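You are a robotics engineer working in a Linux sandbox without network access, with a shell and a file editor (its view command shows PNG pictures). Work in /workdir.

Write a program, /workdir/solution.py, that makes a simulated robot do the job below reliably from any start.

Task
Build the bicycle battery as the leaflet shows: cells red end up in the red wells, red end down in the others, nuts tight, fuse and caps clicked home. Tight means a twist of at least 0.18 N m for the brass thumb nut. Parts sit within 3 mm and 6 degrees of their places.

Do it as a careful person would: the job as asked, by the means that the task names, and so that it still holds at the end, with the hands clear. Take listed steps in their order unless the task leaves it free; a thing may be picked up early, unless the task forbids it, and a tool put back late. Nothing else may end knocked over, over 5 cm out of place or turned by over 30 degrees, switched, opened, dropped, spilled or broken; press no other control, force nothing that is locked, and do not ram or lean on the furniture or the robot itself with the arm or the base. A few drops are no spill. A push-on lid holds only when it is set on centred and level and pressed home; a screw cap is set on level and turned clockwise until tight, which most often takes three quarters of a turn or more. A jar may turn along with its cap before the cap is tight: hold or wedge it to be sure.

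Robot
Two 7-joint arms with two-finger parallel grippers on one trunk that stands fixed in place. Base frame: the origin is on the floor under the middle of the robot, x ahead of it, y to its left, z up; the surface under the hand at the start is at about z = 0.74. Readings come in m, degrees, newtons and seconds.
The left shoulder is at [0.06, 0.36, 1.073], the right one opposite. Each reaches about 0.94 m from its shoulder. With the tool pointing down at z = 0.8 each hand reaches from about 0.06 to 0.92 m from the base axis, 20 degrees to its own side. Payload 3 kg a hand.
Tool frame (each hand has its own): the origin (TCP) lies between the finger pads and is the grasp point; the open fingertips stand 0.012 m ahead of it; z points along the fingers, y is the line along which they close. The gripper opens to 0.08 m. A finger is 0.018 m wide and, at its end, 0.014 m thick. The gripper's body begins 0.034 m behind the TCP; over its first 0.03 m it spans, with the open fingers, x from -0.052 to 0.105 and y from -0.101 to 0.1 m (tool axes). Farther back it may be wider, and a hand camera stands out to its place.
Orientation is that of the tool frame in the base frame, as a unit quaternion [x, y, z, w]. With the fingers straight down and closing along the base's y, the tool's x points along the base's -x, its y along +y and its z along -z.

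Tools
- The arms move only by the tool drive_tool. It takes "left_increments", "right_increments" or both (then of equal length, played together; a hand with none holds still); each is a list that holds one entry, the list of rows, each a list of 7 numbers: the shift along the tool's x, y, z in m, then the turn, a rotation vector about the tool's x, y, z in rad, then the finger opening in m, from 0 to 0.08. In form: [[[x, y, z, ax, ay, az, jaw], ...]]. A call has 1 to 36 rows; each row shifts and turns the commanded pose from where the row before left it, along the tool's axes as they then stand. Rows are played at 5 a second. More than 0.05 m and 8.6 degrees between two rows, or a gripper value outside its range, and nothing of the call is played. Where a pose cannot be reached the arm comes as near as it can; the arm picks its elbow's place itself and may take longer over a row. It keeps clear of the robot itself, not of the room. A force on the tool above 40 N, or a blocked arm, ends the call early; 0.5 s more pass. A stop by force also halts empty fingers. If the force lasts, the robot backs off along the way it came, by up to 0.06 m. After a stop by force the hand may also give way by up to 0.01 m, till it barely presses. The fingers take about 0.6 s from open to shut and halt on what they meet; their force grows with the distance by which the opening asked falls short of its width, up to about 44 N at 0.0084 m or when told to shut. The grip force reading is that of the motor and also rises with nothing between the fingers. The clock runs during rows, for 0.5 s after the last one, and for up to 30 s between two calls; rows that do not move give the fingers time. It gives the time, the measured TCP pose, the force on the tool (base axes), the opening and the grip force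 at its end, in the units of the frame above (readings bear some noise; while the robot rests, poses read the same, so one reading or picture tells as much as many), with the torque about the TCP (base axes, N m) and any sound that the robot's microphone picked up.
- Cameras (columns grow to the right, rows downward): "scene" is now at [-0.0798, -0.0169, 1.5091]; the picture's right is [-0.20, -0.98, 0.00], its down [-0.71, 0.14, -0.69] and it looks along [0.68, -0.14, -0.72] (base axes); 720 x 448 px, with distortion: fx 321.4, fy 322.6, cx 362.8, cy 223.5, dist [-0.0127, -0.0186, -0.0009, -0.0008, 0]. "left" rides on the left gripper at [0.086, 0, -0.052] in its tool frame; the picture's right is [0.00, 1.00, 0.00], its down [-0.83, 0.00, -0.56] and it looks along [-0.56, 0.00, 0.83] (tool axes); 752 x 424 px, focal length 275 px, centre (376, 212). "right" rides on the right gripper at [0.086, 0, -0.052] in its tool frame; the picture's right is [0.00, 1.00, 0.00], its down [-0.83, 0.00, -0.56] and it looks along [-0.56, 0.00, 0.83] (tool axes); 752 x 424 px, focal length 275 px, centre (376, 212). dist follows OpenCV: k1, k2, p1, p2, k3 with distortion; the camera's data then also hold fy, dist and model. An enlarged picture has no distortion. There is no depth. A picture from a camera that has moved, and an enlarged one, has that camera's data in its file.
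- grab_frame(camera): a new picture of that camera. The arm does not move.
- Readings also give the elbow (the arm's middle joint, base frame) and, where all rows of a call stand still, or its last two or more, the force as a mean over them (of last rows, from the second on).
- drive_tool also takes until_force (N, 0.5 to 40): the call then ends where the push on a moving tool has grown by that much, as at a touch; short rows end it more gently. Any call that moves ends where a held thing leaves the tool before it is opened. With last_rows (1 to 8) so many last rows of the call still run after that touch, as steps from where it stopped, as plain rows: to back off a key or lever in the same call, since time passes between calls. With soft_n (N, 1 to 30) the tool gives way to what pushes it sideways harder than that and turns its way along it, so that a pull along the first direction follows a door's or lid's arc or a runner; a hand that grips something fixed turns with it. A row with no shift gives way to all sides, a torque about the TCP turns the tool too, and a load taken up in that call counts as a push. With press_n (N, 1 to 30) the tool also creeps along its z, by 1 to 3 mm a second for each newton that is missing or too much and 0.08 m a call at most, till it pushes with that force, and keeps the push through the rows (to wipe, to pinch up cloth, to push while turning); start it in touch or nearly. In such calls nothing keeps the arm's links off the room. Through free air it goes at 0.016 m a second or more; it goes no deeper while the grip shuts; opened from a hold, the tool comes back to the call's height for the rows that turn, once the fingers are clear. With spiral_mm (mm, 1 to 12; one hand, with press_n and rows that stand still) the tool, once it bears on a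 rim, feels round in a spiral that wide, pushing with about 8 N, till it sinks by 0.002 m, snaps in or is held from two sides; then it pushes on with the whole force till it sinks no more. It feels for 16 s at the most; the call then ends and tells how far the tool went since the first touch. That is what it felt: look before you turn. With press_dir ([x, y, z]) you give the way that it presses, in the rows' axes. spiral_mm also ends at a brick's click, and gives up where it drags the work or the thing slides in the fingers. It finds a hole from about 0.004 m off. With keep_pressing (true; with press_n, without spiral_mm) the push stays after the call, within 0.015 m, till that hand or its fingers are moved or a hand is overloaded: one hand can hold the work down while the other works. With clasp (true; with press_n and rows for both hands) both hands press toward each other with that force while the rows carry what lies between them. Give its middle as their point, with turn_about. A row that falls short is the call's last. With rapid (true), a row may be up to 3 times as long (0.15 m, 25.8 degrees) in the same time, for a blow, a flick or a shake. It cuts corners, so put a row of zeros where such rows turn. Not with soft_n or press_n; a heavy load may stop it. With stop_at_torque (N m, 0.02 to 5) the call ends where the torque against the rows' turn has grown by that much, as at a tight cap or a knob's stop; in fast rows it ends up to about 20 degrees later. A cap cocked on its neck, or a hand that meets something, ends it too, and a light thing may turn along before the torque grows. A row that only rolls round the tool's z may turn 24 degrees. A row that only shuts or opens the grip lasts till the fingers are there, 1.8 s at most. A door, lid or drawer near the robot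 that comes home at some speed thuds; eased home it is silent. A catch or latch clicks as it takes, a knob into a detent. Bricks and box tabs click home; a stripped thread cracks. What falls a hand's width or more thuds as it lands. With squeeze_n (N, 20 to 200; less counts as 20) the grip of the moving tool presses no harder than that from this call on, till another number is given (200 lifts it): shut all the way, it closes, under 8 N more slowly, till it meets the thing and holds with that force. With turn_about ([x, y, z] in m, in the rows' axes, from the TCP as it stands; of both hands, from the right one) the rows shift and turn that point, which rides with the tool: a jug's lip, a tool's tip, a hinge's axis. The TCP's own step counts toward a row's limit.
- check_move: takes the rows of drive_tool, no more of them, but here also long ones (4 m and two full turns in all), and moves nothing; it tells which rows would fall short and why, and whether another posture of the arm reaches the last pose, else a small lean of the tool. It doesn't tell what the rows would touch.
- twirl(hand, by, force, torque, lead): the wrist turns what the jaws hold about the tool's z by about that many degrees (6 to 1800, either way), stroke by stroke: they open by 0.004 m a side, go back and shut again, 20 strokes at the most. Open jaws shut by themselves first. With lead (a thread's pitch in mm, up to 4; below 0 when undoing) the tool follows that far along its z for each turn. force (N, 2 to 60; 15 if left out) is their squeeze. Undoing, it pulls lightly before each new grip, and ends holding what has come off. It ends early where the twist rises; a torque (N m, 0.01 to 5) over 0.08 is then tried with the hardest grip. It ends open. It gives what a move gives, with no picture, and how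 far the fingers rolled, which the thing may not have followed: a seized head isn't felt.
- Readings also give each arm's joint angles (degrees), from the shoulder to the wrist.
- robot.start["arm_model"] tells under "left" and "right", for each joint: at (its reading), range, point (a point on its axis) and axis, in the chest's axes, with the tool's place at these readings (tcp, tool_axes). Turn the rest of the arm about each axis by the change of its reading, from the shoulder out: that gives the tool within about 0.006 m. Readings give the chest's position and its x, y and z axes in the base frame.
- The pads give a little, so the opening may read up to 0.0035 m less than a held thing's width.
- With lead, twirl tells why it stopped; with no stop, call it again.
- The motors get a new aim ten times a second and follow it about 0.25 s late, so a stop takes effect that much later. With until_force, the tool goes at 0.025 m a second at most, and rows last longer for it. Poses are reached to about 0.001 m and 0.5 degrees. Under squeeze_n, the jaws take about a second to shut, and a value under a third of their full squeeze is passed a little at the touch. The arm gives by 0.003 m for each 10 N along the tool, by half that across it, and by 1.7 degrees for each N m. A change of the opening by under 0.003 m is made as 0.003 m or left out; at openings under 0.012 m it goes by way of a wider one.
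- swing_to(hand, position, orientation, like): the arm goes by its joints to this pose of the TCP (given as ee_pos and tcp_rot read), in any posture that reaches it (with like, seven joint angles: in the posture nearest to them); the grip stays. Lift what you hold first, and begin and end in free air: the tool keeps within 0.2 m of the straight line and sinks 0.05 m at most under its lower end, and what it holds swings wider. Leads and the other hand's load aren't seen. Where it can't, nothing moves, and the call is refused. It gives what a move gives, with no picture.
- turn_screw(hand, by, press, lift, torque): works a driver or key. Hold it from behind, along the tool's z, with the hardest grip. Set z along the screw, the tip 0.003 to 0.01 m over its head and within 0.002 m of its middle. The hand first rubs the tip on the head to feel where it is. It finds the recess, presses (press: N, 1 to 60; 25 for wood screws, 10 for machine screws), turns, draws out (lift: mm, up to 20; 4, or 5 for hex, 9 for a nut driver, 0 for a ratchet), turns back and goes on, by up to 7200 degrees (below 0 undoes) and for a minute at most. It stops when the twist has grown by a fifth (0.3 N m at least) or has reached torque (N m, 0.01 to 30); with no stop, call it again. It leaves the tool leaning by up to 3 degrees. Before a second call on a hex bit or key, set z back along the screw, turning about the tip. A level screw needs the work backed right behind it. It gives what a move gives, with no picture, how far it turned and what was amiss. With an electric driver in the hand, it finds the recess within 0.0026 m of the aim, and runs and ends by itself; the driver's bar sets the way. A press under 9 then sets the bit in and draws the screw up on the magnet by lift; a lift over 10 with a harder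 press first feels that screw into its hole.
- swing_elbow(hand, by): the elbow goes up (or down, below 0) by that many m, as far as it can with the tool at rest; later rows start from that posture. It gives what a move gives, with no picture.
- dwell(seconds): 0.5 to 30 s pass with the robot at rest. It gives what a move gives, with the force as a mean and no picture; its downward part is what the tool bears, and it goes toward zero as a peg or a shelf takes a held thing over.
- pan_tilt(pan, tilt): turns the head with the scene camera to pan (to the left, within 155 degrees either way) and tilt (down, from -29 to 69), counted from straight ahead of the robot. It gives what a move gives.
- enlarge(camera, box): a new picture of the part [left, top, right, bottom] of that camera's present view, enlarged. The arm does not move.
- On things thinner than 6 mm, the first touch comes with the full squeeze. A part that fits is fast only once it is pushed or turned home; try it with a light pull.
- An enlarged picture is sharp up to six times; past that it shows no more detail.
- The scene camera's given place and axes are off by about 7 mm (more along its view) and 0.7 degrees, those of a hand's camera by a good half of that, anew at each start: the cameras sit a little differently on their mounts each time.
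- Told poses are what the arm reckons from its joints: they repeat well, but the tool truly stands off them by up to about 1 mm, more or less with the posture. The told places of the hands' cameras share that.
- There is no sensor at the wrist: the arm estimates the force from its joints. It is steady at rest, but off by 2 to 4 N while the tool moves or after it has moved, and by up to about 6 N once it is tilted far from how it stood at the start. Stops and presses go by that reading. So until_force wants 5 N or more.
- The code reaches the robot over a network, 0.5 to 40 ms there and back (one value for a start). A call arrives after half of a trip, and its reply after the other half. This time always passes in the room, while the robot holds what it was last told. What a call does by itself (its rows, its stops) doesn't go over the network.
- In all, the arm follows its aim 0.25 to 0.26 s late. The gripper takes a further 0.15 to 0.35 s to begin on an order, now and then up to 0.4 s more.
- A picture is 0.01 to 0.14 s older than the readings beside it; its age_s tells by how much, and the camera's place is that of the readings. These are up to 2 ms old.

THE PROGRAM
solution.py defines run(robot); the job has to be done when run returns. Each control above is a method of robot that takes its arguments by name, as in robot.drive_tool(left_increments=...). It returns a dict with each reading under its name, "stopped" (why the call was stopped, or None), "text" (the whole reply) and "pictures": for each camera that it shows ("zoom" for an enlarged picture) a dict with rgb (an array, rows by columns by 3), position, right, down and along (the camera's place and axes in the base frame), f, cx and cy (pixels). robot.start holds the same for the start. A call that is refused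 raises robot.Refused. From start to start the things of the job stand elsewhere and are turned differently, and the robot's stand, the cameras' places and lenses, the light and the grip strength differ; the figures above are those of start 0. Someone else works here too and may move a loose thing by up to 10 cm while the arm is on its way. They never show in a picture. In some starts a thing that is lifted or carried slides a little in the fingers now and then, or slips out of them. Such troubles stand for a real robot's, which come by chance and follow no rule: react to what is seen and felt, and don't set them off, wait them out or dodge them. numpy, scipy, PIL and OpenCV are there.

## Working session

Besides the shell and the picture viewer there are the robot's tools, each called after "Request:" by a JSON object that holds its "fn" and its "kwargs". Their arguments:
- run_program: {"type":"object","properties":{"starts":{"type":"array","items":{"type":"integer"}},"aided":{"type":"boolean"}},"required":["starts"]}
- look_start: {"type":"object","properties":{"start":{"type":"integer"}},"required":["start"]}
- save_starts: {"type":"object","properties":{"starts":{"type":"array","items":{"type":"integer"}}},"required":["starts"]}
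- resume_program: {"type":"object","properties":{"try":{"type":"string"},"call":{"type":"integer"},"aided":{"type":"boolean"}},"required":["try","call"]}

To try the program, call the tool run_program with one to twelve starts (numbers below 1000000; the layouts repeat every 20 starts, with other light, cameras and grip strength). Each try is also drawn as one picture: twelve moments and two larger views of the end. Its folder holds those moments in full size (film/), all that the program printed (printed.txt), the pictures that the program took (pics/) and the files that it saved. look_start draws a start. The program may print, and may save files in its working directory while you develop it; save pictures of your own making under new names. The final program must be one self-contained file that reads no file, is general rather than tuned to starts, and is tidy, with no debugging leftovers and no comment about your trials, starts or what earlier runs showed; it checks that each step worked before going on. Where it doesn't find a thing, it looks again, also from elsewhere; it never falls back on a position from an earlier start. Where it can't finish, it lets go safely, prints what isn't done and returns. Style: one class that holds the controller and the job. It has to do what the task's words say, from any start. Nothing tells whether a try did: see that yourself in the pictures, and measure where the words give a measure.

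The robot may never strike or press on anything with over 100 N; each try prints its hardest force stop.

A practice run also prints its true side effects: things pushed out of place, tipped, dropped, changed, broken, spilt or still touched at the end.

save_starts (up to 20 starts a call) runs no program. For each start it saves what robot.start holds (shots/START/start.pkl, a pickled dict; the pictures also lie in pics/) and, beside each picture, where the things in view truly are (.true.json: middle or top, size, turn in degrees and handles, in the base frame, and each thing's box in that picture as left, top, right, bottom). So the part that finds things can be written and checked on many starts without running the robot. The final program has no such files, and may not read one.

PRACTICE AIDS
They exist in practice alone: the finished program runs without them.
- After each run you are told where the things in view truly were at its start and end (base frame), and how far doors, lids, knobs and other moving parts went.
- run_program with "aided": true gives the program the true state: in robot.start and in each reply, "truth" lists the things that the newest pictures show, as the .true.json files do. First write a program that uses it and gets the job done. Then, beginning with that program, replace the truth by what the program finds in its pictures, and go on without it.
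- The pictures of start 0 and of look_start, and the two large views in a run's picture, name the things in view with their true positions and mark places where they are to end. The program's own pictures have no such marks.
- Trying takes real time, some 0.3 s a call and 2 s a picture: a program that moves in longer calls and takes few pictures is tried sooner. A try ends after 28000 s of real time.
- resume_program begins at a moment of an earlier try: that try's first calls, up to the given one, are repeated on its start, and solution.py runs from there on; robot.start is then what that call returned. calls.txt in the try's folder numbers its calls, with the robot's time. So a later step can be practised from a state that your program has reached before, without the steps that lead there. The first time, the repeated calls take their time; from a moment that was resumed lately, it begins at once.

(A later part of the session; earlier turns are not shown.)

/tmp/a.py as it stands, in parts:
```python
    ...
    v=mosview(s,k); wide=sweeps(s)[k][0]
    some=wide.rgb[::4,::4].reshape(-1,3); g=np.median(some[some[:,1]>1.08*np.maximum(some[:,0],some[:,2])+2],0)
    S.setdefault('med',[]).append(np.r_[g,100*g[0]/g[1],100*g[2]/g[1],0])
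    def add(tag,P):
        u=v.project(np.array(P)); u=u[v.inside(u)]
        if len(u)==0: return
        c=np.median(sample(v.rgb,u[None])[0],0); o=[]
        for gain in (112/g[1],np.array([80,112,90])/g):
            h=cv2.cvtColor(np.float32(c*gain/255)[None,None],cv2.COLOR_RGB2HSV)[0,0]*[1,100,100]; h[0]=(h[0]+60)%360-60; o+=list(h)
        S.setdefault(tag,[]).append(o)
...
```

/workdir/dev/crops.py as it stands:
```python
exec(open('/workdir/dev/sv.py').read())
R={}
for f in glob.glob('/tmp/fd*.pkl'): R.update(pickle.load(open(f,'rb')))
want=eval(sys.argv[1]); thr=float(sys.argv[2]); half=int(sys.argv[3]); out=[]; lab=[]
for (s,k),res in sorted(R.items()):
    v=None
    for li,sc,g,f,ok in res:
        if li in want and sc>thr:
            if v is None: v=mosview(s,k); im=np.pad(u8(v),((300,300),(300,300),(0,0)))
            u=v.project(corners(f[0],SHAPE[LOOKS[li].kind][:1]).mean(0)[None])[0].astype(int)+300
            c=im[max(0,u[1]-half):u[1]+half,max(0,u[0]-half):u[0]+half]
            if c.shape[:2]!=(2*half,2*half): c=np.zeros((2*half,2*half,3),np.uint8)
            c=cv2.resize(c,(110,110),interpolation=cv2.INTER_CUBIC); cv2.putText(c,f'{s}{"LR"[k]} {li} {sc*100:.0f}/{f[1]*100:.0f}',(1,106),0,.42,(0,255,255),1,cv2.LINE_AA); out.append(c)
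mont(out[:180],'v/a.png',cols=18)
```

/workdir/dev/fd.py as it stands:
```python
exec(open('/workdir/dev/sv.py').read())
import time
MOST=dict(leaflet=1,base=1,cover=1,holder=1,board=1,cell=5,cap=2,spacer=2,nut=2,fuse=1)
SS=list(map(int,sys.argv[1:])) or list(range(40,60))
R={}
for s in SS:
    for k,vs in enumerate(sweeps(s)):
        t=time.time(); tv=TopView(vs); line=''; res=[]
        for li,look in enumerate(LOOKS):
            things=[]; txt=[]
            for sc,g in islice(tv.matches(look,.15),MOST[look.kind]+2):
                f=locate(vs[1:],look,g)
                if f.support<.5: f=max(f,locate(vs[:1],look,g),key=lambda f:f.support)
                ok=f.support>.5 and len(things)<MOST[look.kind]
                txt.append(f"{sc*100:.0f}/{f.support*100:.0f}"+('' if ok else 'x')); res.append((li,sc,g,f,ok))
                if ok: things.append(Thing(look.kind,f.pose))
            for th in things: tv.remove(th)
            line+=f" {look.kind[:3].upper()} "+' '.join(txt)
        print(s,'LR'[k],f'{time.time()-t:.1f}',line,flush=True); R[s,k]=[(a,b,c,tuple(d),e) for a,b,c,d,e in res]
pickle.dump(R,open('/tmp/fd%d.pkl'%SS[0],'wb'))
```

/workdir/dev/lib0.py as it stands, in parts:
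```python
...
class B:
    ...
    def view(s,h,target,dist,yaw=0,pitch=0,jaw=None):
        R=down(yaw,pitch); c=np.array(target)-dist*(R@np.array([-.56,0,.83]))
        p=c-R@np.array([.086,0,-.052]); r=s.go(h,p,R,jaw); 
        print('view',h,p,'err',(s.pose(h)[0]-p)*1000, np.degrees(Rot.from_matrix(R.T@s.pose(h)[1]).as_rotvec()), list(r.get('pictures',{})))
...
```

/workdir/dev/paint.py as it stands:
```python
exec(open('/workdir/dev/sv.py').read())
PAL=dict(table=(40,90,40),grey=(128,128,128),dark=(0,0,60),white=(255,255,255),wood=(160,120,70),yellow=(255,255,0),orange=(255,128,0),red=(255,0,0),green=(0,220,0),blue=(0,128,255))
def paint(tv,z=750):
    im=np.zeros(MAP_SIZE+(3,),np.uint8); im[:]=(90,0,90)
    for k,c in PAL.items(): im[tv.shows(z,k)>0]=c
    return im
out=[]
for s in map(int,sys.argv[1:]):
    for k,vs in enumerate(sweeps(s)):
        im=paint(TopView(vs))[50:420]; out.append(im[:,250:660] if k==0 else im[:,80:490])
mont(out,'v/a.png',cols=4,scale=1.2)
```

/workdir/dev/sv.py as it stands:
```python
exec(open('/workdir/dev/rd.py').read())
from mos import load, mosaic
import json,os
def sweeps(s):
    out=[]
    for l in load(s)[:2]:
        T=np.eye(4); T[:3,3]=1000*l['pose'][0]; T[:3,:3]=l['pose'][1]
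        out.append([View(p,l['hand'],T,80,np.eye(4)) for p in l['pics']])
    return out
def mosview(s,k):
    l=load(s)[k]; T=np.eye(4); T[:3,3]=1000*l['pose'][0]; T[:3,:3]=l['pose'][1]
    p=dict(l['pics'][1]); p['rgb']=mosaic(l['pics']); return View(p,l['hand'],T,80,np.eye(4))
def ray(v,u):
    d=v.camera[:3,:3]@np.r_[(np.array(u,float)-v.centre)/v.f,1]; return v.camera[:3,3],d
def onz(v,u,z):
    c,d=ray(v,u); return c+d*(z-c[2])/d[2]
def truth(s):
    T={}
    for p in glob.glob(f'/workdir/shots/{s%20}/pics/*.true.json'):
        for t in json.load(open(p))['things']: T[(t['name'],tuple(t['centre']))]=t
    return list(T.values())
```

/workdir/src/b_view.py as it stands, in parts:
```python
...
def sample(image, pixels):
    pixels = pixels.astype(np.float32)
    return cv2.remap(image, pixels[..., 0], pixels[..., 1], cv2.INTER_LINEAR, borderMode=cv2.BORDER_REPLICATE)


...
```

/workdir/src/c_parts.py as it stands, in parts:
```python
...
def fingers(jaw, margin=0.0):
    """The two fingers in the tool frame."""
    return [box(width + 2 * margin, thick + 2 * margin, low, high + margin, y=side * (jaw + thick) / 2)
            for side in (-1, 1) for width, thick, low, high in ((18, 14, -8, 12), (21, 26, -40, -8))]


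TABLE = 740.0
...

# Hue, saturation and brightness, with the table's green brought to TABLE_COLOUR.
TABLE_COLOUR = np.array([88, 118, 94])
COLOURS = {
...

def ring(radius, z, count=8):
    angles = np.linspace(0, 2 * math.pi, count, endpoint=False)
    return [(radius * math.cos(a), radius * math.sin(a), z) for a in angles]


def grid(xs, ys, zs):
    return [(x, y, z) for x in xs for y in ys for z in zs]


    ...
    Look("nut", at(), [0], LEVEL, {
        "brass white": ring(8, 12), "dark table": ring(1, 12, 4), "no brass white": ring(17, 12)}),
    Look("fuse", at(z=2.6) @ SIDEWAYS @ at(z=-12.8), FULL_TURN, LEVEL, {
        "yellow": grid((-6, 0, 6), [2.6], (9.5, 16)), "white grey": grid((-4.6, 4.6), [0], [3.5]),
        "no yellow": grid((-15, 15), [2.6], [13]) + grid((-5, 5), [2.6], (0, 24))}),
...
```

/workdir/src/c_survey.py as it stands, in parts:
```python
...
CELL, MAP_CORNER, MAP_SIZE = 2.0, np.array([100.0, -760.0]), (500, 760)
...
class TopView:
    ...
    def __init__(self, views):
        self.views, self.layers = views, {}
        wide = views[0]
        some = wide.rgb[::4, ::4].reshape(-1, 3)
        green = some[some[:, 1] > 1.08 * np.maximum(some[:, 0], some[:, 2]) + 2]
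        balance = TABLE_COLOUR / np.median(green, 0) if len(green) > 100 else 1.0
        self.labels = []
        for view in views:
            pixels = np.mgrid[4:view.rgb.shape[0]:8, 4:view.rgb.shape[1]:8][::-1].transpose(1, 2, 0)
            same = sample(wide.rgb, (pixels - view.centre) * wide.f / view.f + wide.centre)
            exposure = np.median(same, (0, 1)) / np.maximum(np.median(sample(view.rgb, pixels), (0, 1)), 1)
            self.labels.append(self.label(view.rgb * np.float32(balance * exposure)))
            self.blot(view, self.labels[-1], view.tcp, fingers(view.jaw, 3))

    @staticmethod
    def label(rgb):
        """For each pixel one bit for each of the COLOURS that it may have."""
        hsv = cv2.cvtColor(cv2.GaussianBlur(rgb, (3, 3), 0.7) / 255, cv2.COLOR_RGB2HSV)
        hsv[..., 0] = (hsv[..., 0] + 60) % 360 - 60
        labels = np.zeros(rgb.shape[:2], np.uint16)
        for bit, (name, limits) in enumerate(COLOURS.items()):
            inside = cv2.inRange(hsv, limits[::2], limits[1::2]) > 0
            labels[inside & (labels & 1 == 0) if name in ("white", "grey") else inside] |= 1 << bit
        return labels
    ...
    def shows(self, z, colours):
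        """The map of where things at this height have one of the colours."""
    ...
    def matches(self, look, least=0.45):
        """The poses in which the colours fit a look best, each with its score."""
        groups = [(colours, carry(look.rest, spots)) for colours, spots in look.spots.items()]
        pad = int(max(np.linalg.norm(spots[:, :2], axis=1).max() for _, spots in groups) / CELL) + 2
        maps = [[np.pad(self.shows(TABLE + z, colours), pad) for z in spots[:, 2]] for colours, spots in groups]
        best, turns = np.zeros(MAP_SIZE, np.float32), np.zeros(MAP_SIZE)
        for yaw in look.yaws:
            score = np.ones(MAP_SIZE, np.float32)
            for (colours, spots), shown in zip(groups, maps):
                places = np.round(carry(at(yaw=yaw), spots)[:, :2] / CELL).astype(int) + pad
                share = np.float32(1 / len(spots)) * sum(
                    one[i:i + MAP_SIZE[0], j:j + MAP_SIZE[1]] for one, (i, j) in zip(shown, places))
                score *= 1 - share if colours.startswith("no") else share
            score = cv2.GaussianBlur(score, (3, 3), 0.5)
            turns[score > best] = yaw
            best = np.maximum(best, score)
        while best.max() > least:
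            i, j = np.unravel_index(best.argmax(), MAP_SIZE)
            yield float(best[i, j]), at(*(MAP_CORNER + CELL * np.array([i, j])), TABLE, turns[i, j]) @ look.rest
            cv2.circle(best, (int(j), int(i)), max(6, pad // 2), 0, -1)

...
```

```bash
cd /workdir; python3 - <<'E'
p='src/c_parts.py'; s=open(p).read()
a=s.index('# Hue, sat'); b=s.index('def ring')
s=s[:a]+'''# Ranges of hue, saturation and brightness, with the table's green brought to TABLE_GREEN.
TABLE_GREEN = 112.0
COLOURS = {
    "table": (80, 175, 0.1, 0.48, 0.15, 0.8),
    "red": (-25, 14, 0.42, 1, 0.2, 9),
    "orange": (12, 38, 0.56, 1, 0.5, 9),
    "wood": (17, 41, 0.28, 0.72, 0.3, 9),
    "brass": (20, 80, 0.15, 1, 0.3, 9),
    "yellow": (42, 68, 0.22, 1, 0.45, 9),
    "green": (110, 160, 0.42, 1, 0.12, 9),
    "blue": (172, 225, 0.2, 1, 0.15, 9),
    "white": (-60, 300, 0, 0.2, 0.62, 9),
    "grey": (-60, 300, 0, 0.25, 0.25, 0.85),
    "dark": (-60, 300, 0, 1, 0, 0.28),
}


'''+s[b:]
s=s.replace('''"brass white": ring(8, 12), "dark table": ring(1, 12, 4), "no brass white": ring(17, 12)}''','''"brass white": ring(8, 12), "dark table": ring(1, 12, 4), "table dark": ring(19, 12)}''')
s=s.replace('''"yellow": grid((-6, 0, 6), [2.6], (9.5, 16)), "white grey"''','''"yellow": grid((-6, 0, 6), [2.6], (9.5, 16)), "white grey"''')
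open(p,'w').write(s)
p='src/c_survey.py'; s=open(p).read()
s=s.replace('''balance = TABLE_COLOUR / np.median(green, 0) if''','''gain = TABLE_GREEN / np.median(green[:, 1]) if''')
s=s.replace('''np.median(same, (0, 1)) / np.maximum(np.median(sample(view.rgb, pixels), (0, 1)), 1)''','''np.median(same) / max(np.median(sample(view.rgb, pixels)), 1)''').replace('balance * exposure','gain * exposure')
s=s.replace('''fingers(view.jaw, 3))
''','''fingers(view.jaw, 3))
        green = cv2.morphologyEx(self.shows(TABLE, "table"), cv2.MORPH_OPEN, np.ones((7, 7)))
        patches = cv2.findContours(green, cv2.RETR_EXTERNAL, cv2.CHAIN_APPROX_SIMPLE)[0]
        self.table = np.zeros(MAP_SIZE, np.uint8)
        if patches:
            cv2.fillConvexPoly(self.table, cv2.convexHull(max(patches, key=cv2.contourArea)), 1)
''')
s=s.replace("score = np.ones(MAP_SIZE, np.float32)","score = np.float32(self.table)")
open(p,'w').write(s)
E
sed -i 's/matches(look,.15)/matches(look,.25)/' dev/fd.py
export OMP_NUM_THREADS=1 OPENBLAS_NUM_THREADS=1; python3 dev/fd.py 40 41 42 43 44 45 46 47 48 49 > /tmp/o1 & python3 dev/fd.py 50 51 52 53 54 55 56 57 58 59 >/tmp/o2; wait; rm /tmp/fd45.pkl /tmp/fd55.pkl; cat /tmp/o1 /tmp/o2 | sed 's/ CEL.*CAP/ CAP/'
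```

```text
40 L 5.7  LEA 31/69 27/43x BAS 86/88 28/55x 25/53x COV 70/21x 62/89 58/17x HOL 79/69 66/52x 55/37x BOA 98/70 47/58x 42/71x CAP 99/89 97/80 43/63x 37/74x SPA 91/78 74/92 36/29x 36/43x NUT 100/74 99/69 35/50x 33/53x FUS 80/90 34/67x FUS 56/24x 54/44x 27/60
40 R 6.2  LEA 39/89 27/48x 27/41x BAS 65/73 COV 87/93 65/23x 54/12x HOL 97/84 61/60x 56/48x BOA 100/98 50/62x 46/45x CAP 100/89 99/91 29/38x SPA 92/90 87/85 87/63x 47/31x NUT 98/74 80/71 37/46x 35/44x FUS 99/92 FUS 
41 L 6.0  LEA 53/85 25/54x BAS 76/89 31/51x COV 69/88 58/55x 51/43x HOL 89/93 52/43x 51/59x BOA 56/100 35/39x 35/53x CAP 99/94 88/94 49/77x 44/91x SPA 81/97 80/100 70/71x 67/74x NUT 84/100 71/91 61/50x 59/6x FUS 98/93 47/0x 40/61x FUS 39/63 37/58x
41 R 7.2  LEA 44/100 BAS 71/93 32/52x 27/57x COV 65/88 44/42x 43/49x HOL 80/79 53/43x 52/34x BOA 83/100 46/56x 40/42x CAP 99/89 99/88 31/68x 30/100x SPA 82/95 80/93 46/57x 40/49x NUT 98/89 98/91 78/3x 73/3x FUS 99/94 46/11x 43/8x FUS 
42 L 3.0  LEA  BAS  COV  HOL 36/30x 34/27x BOA  CAP  SPA  NUT 50/3x 49/0x 47/0x 47/3x FUS  FUS 
42 R 5.1  LEA 88/78 31/33x 27/37x BAS 73/87 COV 94/83 35/40x 35/31x HOL 100/93 59/39x 54/50x BOA 100/99 42/49x 42/46x CAP 99/94 98/88 29/97x 25/34x SPA 91/88 83/92 42/60x 35/41x NUT 98/94 92/77 54/0x 47/11x FUS 100/100 40/48x 36/12x FUS 
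43 L 6.2  LEA 93/85 30/49x 27/49x BAS 65/89 26/57x COV 87/88 82/21x 63/24x HOL 79/88 53/39x 52/50x BOA 100/99 44/66x 43/58x CAP 99/88 99/97 35/74x 33/100x SPA 93/88 81/100 56/71x 38/51x NUT 99/94 98/93 48/57x 41/9x FUS 99/97 FUS 47/46x 29/52 26/52x
43 R 4.9  LEA 94/89 35/33x 34/47x BAS 66/95 27/60x 26/56x COV 93/94 59/35x 39/53x HOL 75/96 50/32x 50/45x BOA  CAP 100/97 99/91 65/46x 46/80x SPA 83/97 50/38x 50/68 47/34x NUT 100/91 100/88 58/53x 58/69x FUS 99/88 41/69x 39/58x FUS 49/50x 47/72 46/44x
44 L 5.4  LEA 66/89 32/50x 25/48x BAS 77/91 28/60x COV 54/30x 49/28x 31/39x HOL 96/84 70/39x 57/29x BOA 73/97 46/55x 40/50x CAP 99/97 96/91 36/66x 33/100x SPA 93/100 73/98 38/26x 35/43x NUT 99/94 98/97 63/35x 50/35x FUS 94/92 31/64x FUS 66/61 32/48x 31/72x
44 R 5.2  LEA 89/81 34/44x 27/54x BAS 67/79 COV 60/25x 38/37x 38/34x HOL 97/92 63/39x 54/56x BOA 97/100 40/56x 39/53x CAP 100/100 99/100 33/100x 28/66x SPA 87/97 81/100 69/80x 45/20x NUT 100/97 99/97 55/14x 53/43x FUS 98/94 FUS 26/50x
45 L 4.6  LEA 80/95 BAS 86/88 28/55x 26/56x COV 69/71 66/23x 54/35x HOL 84/94 60/51x 53/66x BOA 100/97 49/72x 45/57x CAP 98/94 85/91 53/91x 47/47x SPA 90/98 68/98 44/29x 43/14x NUT 100/94 100/100 59/12x 44/12x FUS  FUS 96/87 33/56x 32/68x
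45 R 6.2  LEA 34/39x 31/89 BAS 78/94 27/60x 25/60x COV 78/94 58/58x 51/51x HOL 58/51 52/56x 52/60x BOA 100/99 50/61x 43/49x CAP 100/100 SPA 90/97 81/97 73/66x 40/51x NUT 89/94 88/94 69/20x 58/20x FUS 88/17x 85/3x 53/35x FUS 95/100
46 L 4.7  LEA 76/90 BAS 80/93 28/50x COV 36/50x 32/50 28/30x HOL 100/89 57/54x 52/51x BOA 39/66 37/49x 32/45x CAP 99/100 94/88 42/65x 41/88x SPA 89/98 88/98 78/82x 46/66x NUT 100/100 98/91 59/29x 57/51x FUS  FUS 97/100
46 R 4.9  LEA 50/100 30/47x BAS 78/82 28/44x COV 76/82 44/48x 44/35x HOL 100/78 60/39x 54/35x BOA 100/99 43/60x 41/51x CAP 99/88 98/86 40/63x 32/100x SPA 90/92 81/97 42/51x 36/40x NUT 98/91 88/77 62/17x 54/6x FUS 39/43x 38/63 37/54x FUS 99/91 26/49x
47 L 4.8  LEA 43/87 30/40x BAS 68/90 28/62x COV 84/91 46/48x 32/47x HOL 56/70 44/59x 43/60x BOA 47/81 36/61x 35/53x CAP 98/83 37/51 34/100x SPA 91/100 91/100 45/46x 39/66x NUT 77/94 60/17x 59/3x 58/14x FUS 94/93 42/7x 31/43x FUS 
47 R 3.9  LEA 59/84 25/50x BAS 68/88 COV 80/58 HOL 51/58 42/54x 39/33x BOA  CAP 100/100 28/100 SPA 94/100 93/100 44/59x 40/47x NUT 99/94 64/38x 58/0x 54/31x FUS 100/88 39/52x 26/70x FUS 
48 L 5.5  LEA 69/81 BAS 70/89 26/50x COV 93/31x 74/36x 69/28x HOL 83/63 57/38x 48/62x BOA 100/100 48/55x 46/50x CAP 99/100 99/89 42/57x 35/86x SPA 87/98 83/98 69/74x 60/63x NUT 98/97 98/100 47/37x 39/38x FUS 99/93 FUS 78/71 72/71x 71/58x
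48 R 6.0  LEA 35/97 BAS 75/69 27/45x COV 78/29x 68/77 67/31x HOL 75/76 59/24x 53/20x BOA 100/88 44/55x 42/40x CAP 99/94 96/86 44/34x 36/100x SPA 94/85 59/89 42/62x 37/49x NUT 100/71 99/89 74/0x 64/0x FUS 100/94 33/57x FUS 40/16x 37/18x 34/42x
49 L 5.4  LEA 92/91 32/52x BAS 70/93 29/65x COV 58/91 54/46x 51/54x HOL 87/96 54/48x 52/49x BOA 80/96 44/56x 44/56x CAP 97/97 96/94 39/100x 37/66x SPA 91/98 68/100 39/53x 39/43x NUT 100/100 99/97 41/43x 37/59x FUS 89/95 FUS 
49 R 5.5  LEA 91/96 32/53x 31/46x BAS 58/66 COV 83/91 43/55x 41/32x HOL 78/96 61/54x 56/45x BOA 100/98 50/52x 46/53x CAP 100/97 100/97 46/50x 35/74x SPA 94/98 89/100 38/59x 34/63x NUT 99/97 98/91 41/43x 39/47x FUS 95/96 FUS 29/61 27/55x
50 L 6.0  LEA 87/92 29/71x BAS 79/94 28/53x 25/49x COV 56/79 54/44x 47/42x HOL 87/69 78/49x 62/61x BOA 100/97 46/35x 46/56x CAP 100/82 90/86 54/91x 42/51x SPA 91/85 85/83 39/60x 37/17x NUT 99/54 98/63 36/47x 35/40x FUS 90/94 59/57x 40/56x FUS 80/48x 69/61 67/53x
50 R 5.8  LEA 89/94 40/52x 32/52x BAS 57/62 COV 76/90 55/30x 43/32x HOL 98/80 58/69x 54/28x BOA 79/98 43/60x 40/40x CAP 100/89 100/94 37/69x 35/60x SPA 88/89 80/97 45/51x 43/60x NUT 99/94 99/79 39/51x 39/46x FUS 100/91 FUS 49/19x 33/50x
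51 L 6.9  LEA 80/98 29/42x BAS 81/87 28/60x COV 70/92 66/54x 48/52x HOL 92/98 58/61x 56/44x BOA 51/99 40/59x 39/41x CAP 98/94 98/91 41/51x 37/66x SPA 91/98 87/86 80/100x 49/31x NUT 99/94 79/57 35/69x 32/54x FUS  FUS 100/91 29/43x
51 R 6.2  LEA 56/99 26/51x BAS 72/90 COV 71/91 68/22x 52/30x HOL 96/97 56/40x 52/65x BOA 60/100 34/39x 34/29x CAP 100/97 99/97 SPA 84/100 79/100 47/51x 42/43x NUT 100/94 99/100 35/34x 33/47x FUS  FUS 98/100
52 L 6.2  LEA 62/88 25/38x BAS 80/80 27/58x COV 58/13x 49/58 39/41x HOL 72/55 54/50x 53/32x BOA 96/97 44/70x 41/54x CAP 99/100 95/89 42/51x 39/100x SPA 81/95 75/74 69/93x 41/23x NUT 60/94 58/62 55/14x 53/6x FUS 90/83 FUS 56/57 51/78x 42/74x
52 R 3.8  LEA 63/99 BAS 74/94 27/51x COV 66/80 46/33x 41/47x HOL 57/43x 57/54 54/48x BOA  CAP 99/97 99/100 39/54x SPA 81/100 75/100 42/14x 40/41x NUT 98/94 74/100 56/60x 49/23x FUS 99/96 FUS 
53 L 6.0  LEA 92/85 32/53x BAS 69/92 28/51x COV 78/95 45/44x 40/59x HOL 96/92 55/64x 54/32x BOA 81/64 43/56x 42/65x CAP 100/100 97/91 37/100x 37/50x SPA 94/100 82/90 42/45x 33/0x NUT 100/94 98/100 36/47x 35/41x FUS 99/97 FUS 31/45x
53 R 6.7  LEA 93/88 34/44x BAS 80/87 26/46x 25/48x COV 81/84 37/32x 36/47x HOL 96/73 64/55x 56/56x BOA 100/90 48/46x 47/31x CAP 100/91 99/91 74/60x 38/74x SPA 97/97 90/100 42/25x 41/21x NUT 98/77 97/71 38/57x 35/38x FUS 98/94 33/57x FUS 
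54 L 5.4  LEA 94/87 29/54x 27/43x BAS 73/81 30/53x COV 88/74 52/41x 44/35x HOL 81/74 60/42x 58/50x BOA 67/97 39/48x 37/29x CAP 99/91 33/97 33/29x SPA 87/74 82/83 78/63x 72/85x NUT 97/63 68/60 37/53x 32/63x FUS  FUS 92/72 37/42x 34/52x
54 R 5.2  LEA 94/83 32/67x 28/44x BAS 55/75 COV 85/92 39/48x 35/50x HOL 100/76 60/52x 60/61x BOA 100/100 47/53x 43/40x CAP 100/86 32/100 32/100x 31/57x SPA 86/95 83/100 37/43x 36/57x NUT 98/80 98/94 37/40x 37/49x FUS  FUS 98/100
55 L 5.8  LEA 59/89 BAS 78/94 28/39x 26/50x COV 100/29x 100/27x 100/27x HOL 85/99 57/61x 53/38x BOA 100/100 46/62x 44/44x CAP 99/100 88/85 33/59x 28/91x SPA 94/95 88/93 30/65x NUT 100/100 99/97 38/60x 33/62x FUS  FUS 96/96 49/72x
55 R 6.2  LEA 80/98 35/47x 27/49x BAS 79/88 26/43x COV 90/36x 78/91 59/31x HOL 82/92 57/53x 54/39x BOA 100/99 53/61x 43/41x CAP 100/85 48/49x 37/100 29/35x SPA 82/100 81/95 41/42x 38/57x NUT 98/74 89/94 32/71x 31/60x FUS  FUS 80/91 31/45x 30/50x
56 L 6.0  LEA 78/100 32/53x 29/56x BAS 77/90 27/73x 27/63x COV 78/35x 69/27x 66/41x HOL 96/100 64/60x 60/59x BOA 79/77 47/56x 42/49x CAP 100/91 99/97 37/89x 36/100x SPA 86/74 78/100 71/98x 38/49x NUT 100/88 83/63 43/57x 40/46x FUS 99/100 50/53x 37/63x FUS 82/75 81/69x 80/52x
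56 R 4.7  LEA 30/57 27/24x BAS 70/88 29/49x 29/55x COV 60/36x 43/26x 38/37x HOL 54/26x 45/25x 40/52 BOA  CAP 100/89 99/94 37/100x 36/77x SPA 91/88 90/98 67/51x 35/51x NUT 100/76 86/74 63/6x 62/17x FUS 48/94 39/35x 38/41x FUS 25/58
57 L 6.4  LEA 85/78 30/49x 26/40x BAS 82/93 27/58x 26/49x COV 66/77 44/33x 43/51x HOL 86/93 60/59x 53/53x BOA 38/92 35/29x 33/35x CAP 98/91 85/86 55/43x 37/100x SPA 75/71 72/95 71/98x 58/69x NUT 99/91 75/60 43/60x 41/43x FUS 97/96 34/73x FUS 44/36x 34/79 30/54x
57 R 6.7  LEA 58/85 30/50x 29/40x BAS 74/90 29/50x COV 93/77 47/40x 43/40x HOL 80/97 68/58x 58/60x BOA 37/97 35/32x 31/40x CAP 99/100 98/94 29/100x 27/43x SPA 89/95 88/100 42/76x 39/46x NUT 100/97 100/91 38/47x 33/53x FUS 98/100 FUS 
58 L 5.1  LEA 75/77 BAS 85/58 28/51x 27/50x COV 88/60 55/35x 50/30x HOL 85/56 69/41x 67/44x BOA 90/100 46/55x 45/80x CAP 99/100 98/91 41/40x 32/40x SPA 97/85 83/100 41/37x 38/31x NUT 98/92 97/82 51/17x 49/0x FUS 45/50x 41/40x 39/6x FUS 95/81 50/60x 42/47x
58 R 6.1  LEA 43/60 35/93x BAS 78/85 26/50x COV 89/80 84/35x 66/37x HOL 79/94 63/55x 51/45x BOA 100/100 46/61x 43/60x CAP 99/97 99/100 51/38x 48/46x SPA 92/93 80/97 49/54x 48/46x NUT 99/97 98/96 86/0x 66/0x FUS 46/71 43/40x 31/63x FUS 47/100 27/50x
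59 L 6.8  LEA 93/85 31/63x 30/51x BAS 75/84 29/58x COV 89/21x 78/26x 74/95 HOL 100/96 57/49x 56/59x BOA 74/68 41/47x 37/35x CAP 99/91 90/91 54/49x 37/69x SPA 92/95 81/100 44/51x 41/46x NUT 99/89 99/100 46/51x 37/65x FUS 99/96 FUS 60/36x 48/58
59 R 6.4  LEA 95/90 35/53x 26/28x BAS 73/57 31/56x COV 80/88 39/47x 36/52x HOL 100/91 60/57x 57/38x BOA 61/100 42/44x 40/32x CAP 100/91 99/91 33/97x 33/100x SPA 75/86 73/83 41/63x 40/49x NUT 98/94 88/94 61/0x 56/0x FUS 96/88 FUS 28/48x
```

```bash
cd /workdir; sed -i 's/im=paint(TopView(vs))\[50:420\]/tv=TopView(vs); im=paint(tv); im[tv.table==0]\/\/=3; im=im[50:420]/' dev/paint.py; python3 dev/paint.py 42 52 47 56 46 41
```

```text
(no output)
```

View /workdir/v/a.png

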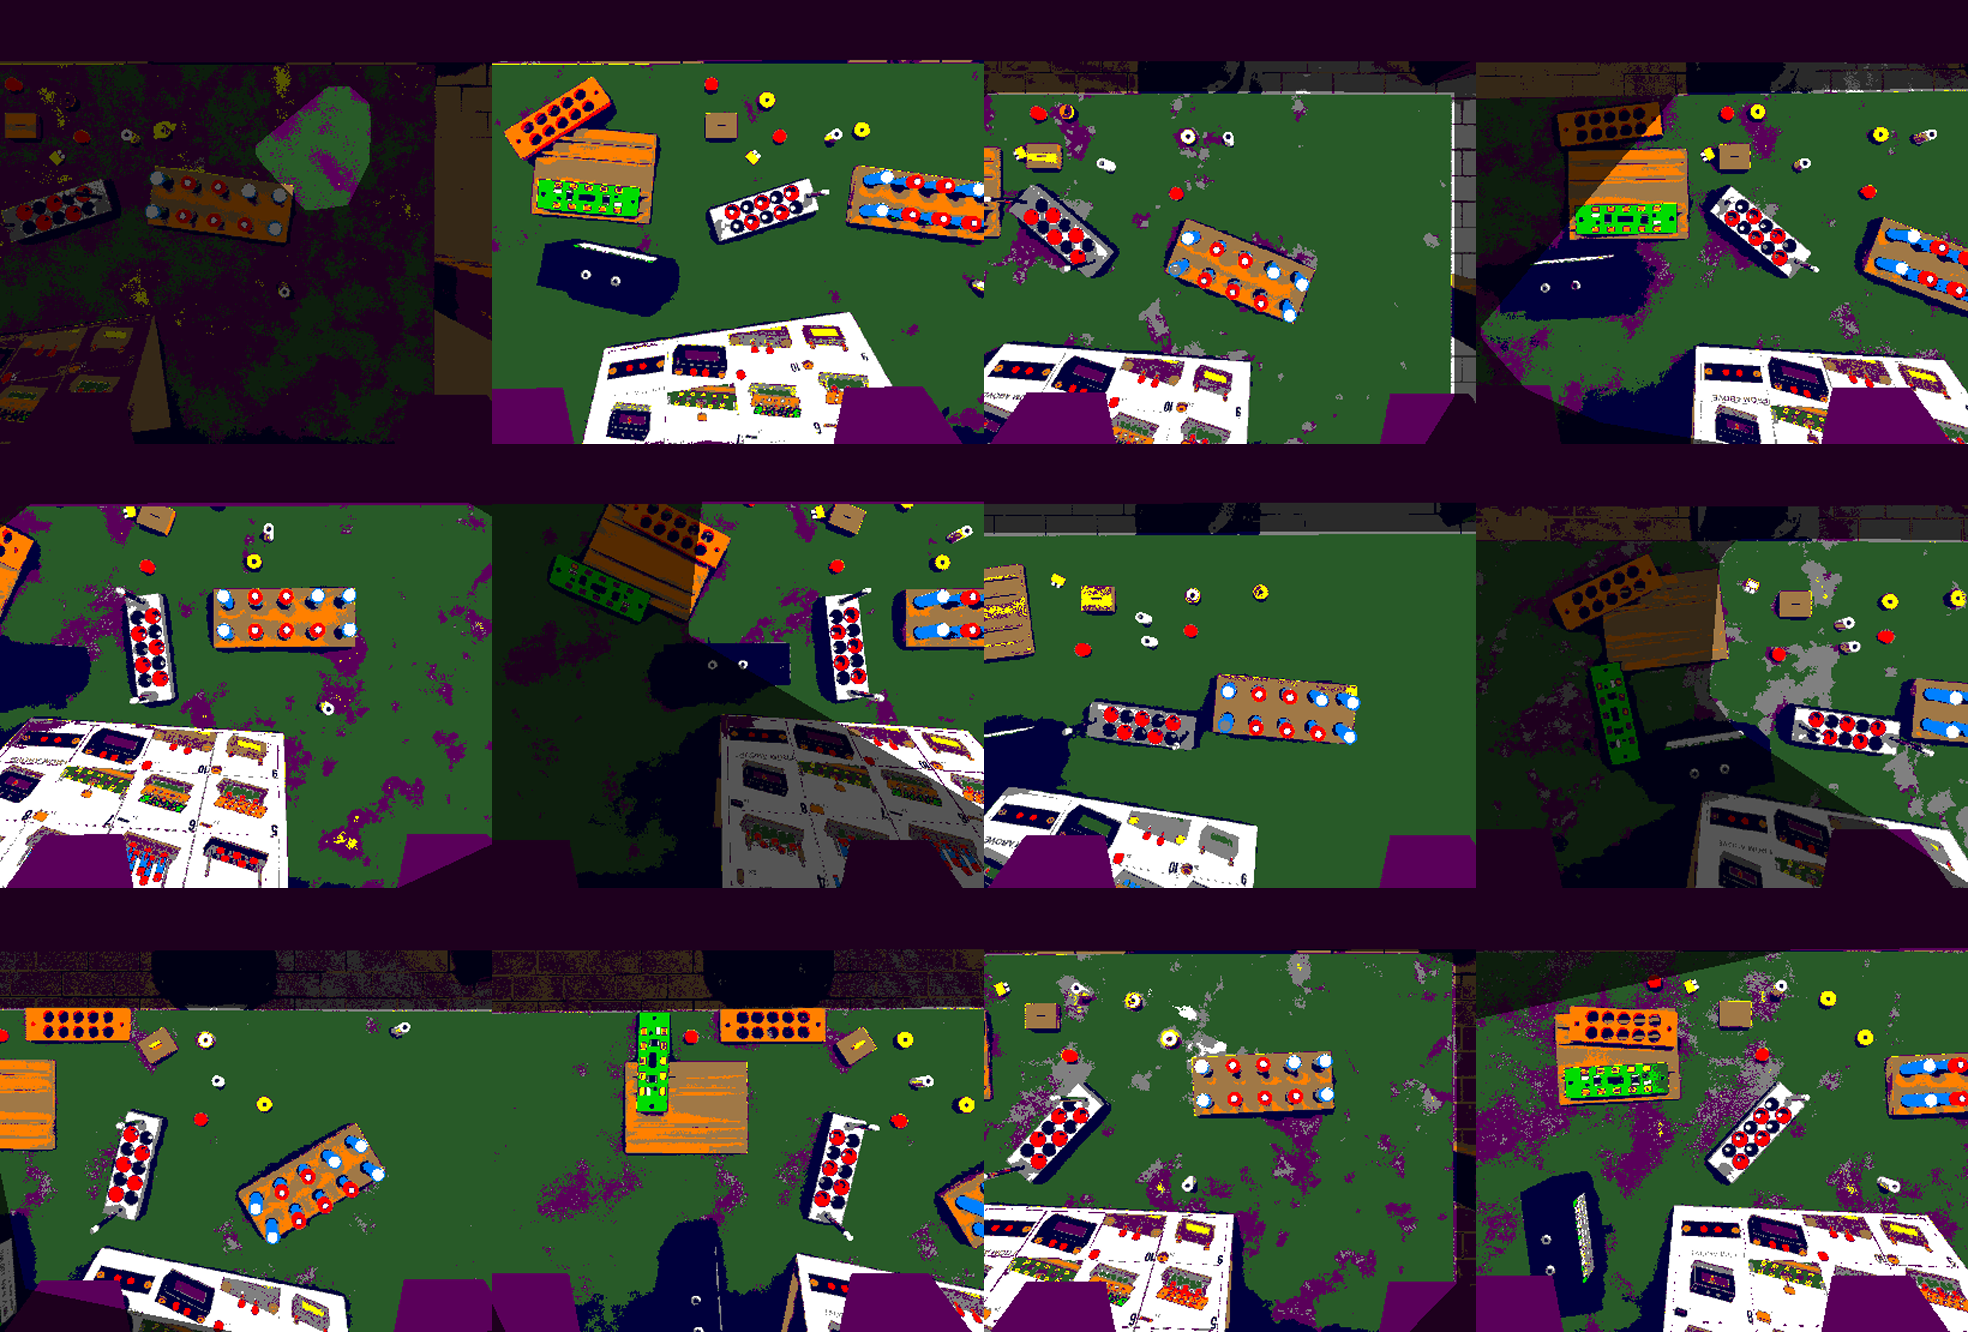

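```bash
cd /workdir; python3 - <<'E'
p='src/c_parts.py'; s=open(p).read()
s=s.replace("brought to TABLE_GREEN.\nTABLE_GREEN = 112.0","brought to TABLE_COLOUR.\nTABLE_COLOUR = np.array([89, 112, 88])")
s=s.replace('"table": (80, 175, 0.1, 0.48, 0.15, 0.8)','"table": (68, 175, 0.07, 0.48, 0.15, 0.8)')
open(p,'w').write(s)
p='src/c_survey.py'; s=open(p).read()
s=s.replace("1.08 * np.maximum(some[:, 0], some[:, 2]) + 2]","np.maximum(some[:, 0], some[:, 2]) + 3]").replace('''gain = TABLE_GREEN / np.median(green[:, 1]) if''','''gain = TABLE_COLOUR / np.median(green, 0) if''')
a=s.index('        patches = '); b=s.index('    @staticmethod\n    def label')
s=s[:a]+'''        patches = [p for p in cv2.findContours(green, cv2.RETR_EXTERNAL, cv2.CHAIN_APPROX_SIMPLE)[0]
                   if cv2.contourArea(p) > 1000]
        self.table = np.zeros(MAP_SIZE, np.uint8)
        if patches:
            cv2.fillConvexPoly(self.table, cv2.convexHull(np.vstack(patches)), 1)

'''+s[b:]
open(p,'w').write(s)
E
sed -i 's/some\[:,1\]>1.08\*np.maximum(some\[:,0\],some\[:,2\])+2/some[:,1]>np.maximum(some[:,0],some[:,2])+3/; s/\[80,112,90\]/[89,112,88]/' /tmp/a.py; cp /tmp/a.py dev/stats.py
export OMP_NUM_THREADS=1 OPENBLAS_NUM_THREADS=1; python3 dev/fd.py 40 41 42 43 44 45 46 47 48 49 > /tmp/o1 & python3 dev/fd.py 50 51 52 53 54 55 56 57 58 59 >/tmp/o2; wait; python3 dev/stats.py; python3 dev/crops.py "(2,)" .25 130
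```

```text
med        40 61 74 83 100 104 | 85 89 102 116 125 | 57 63 81 91 102 | 69 76 82 88 89 | 66 71 75 84 90 | 0 0 0 0 0 |
wood       20 25 27 28 32 37 | 37 42 52 59 64 | 43 50 59 74 83 | 24 28 31 32 35 | 40 45 50 56 63 | 42 46 58 71 74 |
base       29 -41 20 60 243 293 | 1 3 7 13 20 | 55 58 63 70 79 | -43 35 202 234 239 | 0 1 3 6 8 | 54 56 61 66 79 |
cover      24 -29 -4 31 237 280 | 3 6 14 21 24 | 8 12 15 19 23 | -58 -20 19 245 286 | 0 1 4 8 15 | 8 11 14 18 22 |
bluering   72 171 188 194 198 200 | 15 29 44 54 62 | 22 67 79 85 87 | 187 191 196 201 204 | 27 38 47 54 67 | 20 71 78 90 99 |
disc       72 -46 21 151 232 299 | 0 0 4 12 79 | 21 59 90 112 130 | 37 65 202 219 237 | 1 2 7 15 82 | 22 57 92 120 143 |
cap        73 0 1 3 5 11 | 51 58 67 79 85 | 78 84 101 114 121 | 0 2 3 4 7 | 41 58 67 77 82 | 72 85 97 107 120 |
fuse       25 45 48 53 58 59 | 29 40 67 83 86 | 82 85 104 121 128 | 45 50 55 64 70 | 26 33 69 83 85 | 81 88 102 112 123 |
blade      25 -52 0 31 193 241 | 0 0 2 9 14 | 55 75 95 117 124 | 26 40 142 220 231 | 1 3 8 16 20 | 59 77 98 121 137 |
holder     26 25 25 29 33 33 | 52 60 73 79 84 | 78 83 98 116 123 | 26 26 30 35 37 | 55 60 71 78 82 | 72 84 96 109 122 |
board      32 119 122 130 138 144 | 40 44 58 74 80 | 31 35 48 62 65 | 117 128 134 136 139 | 41 45 60 74 80 | 31 35 48 62 65 |
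spacer     59 -59 0 31 203 287 | 0 0 1 6 17 | 78 92 104 119 130 | 19 42 193 215 258 | 2 3 9 16 19 | 82 96 107 125 138 |
nut        53 27 44 56 59 77 | 0 16 54 75 85 | 75 89 101 117 123 | 40 46 58 79 194 | 3 14 52 74 84 | 69 89 100 114 121 |
```

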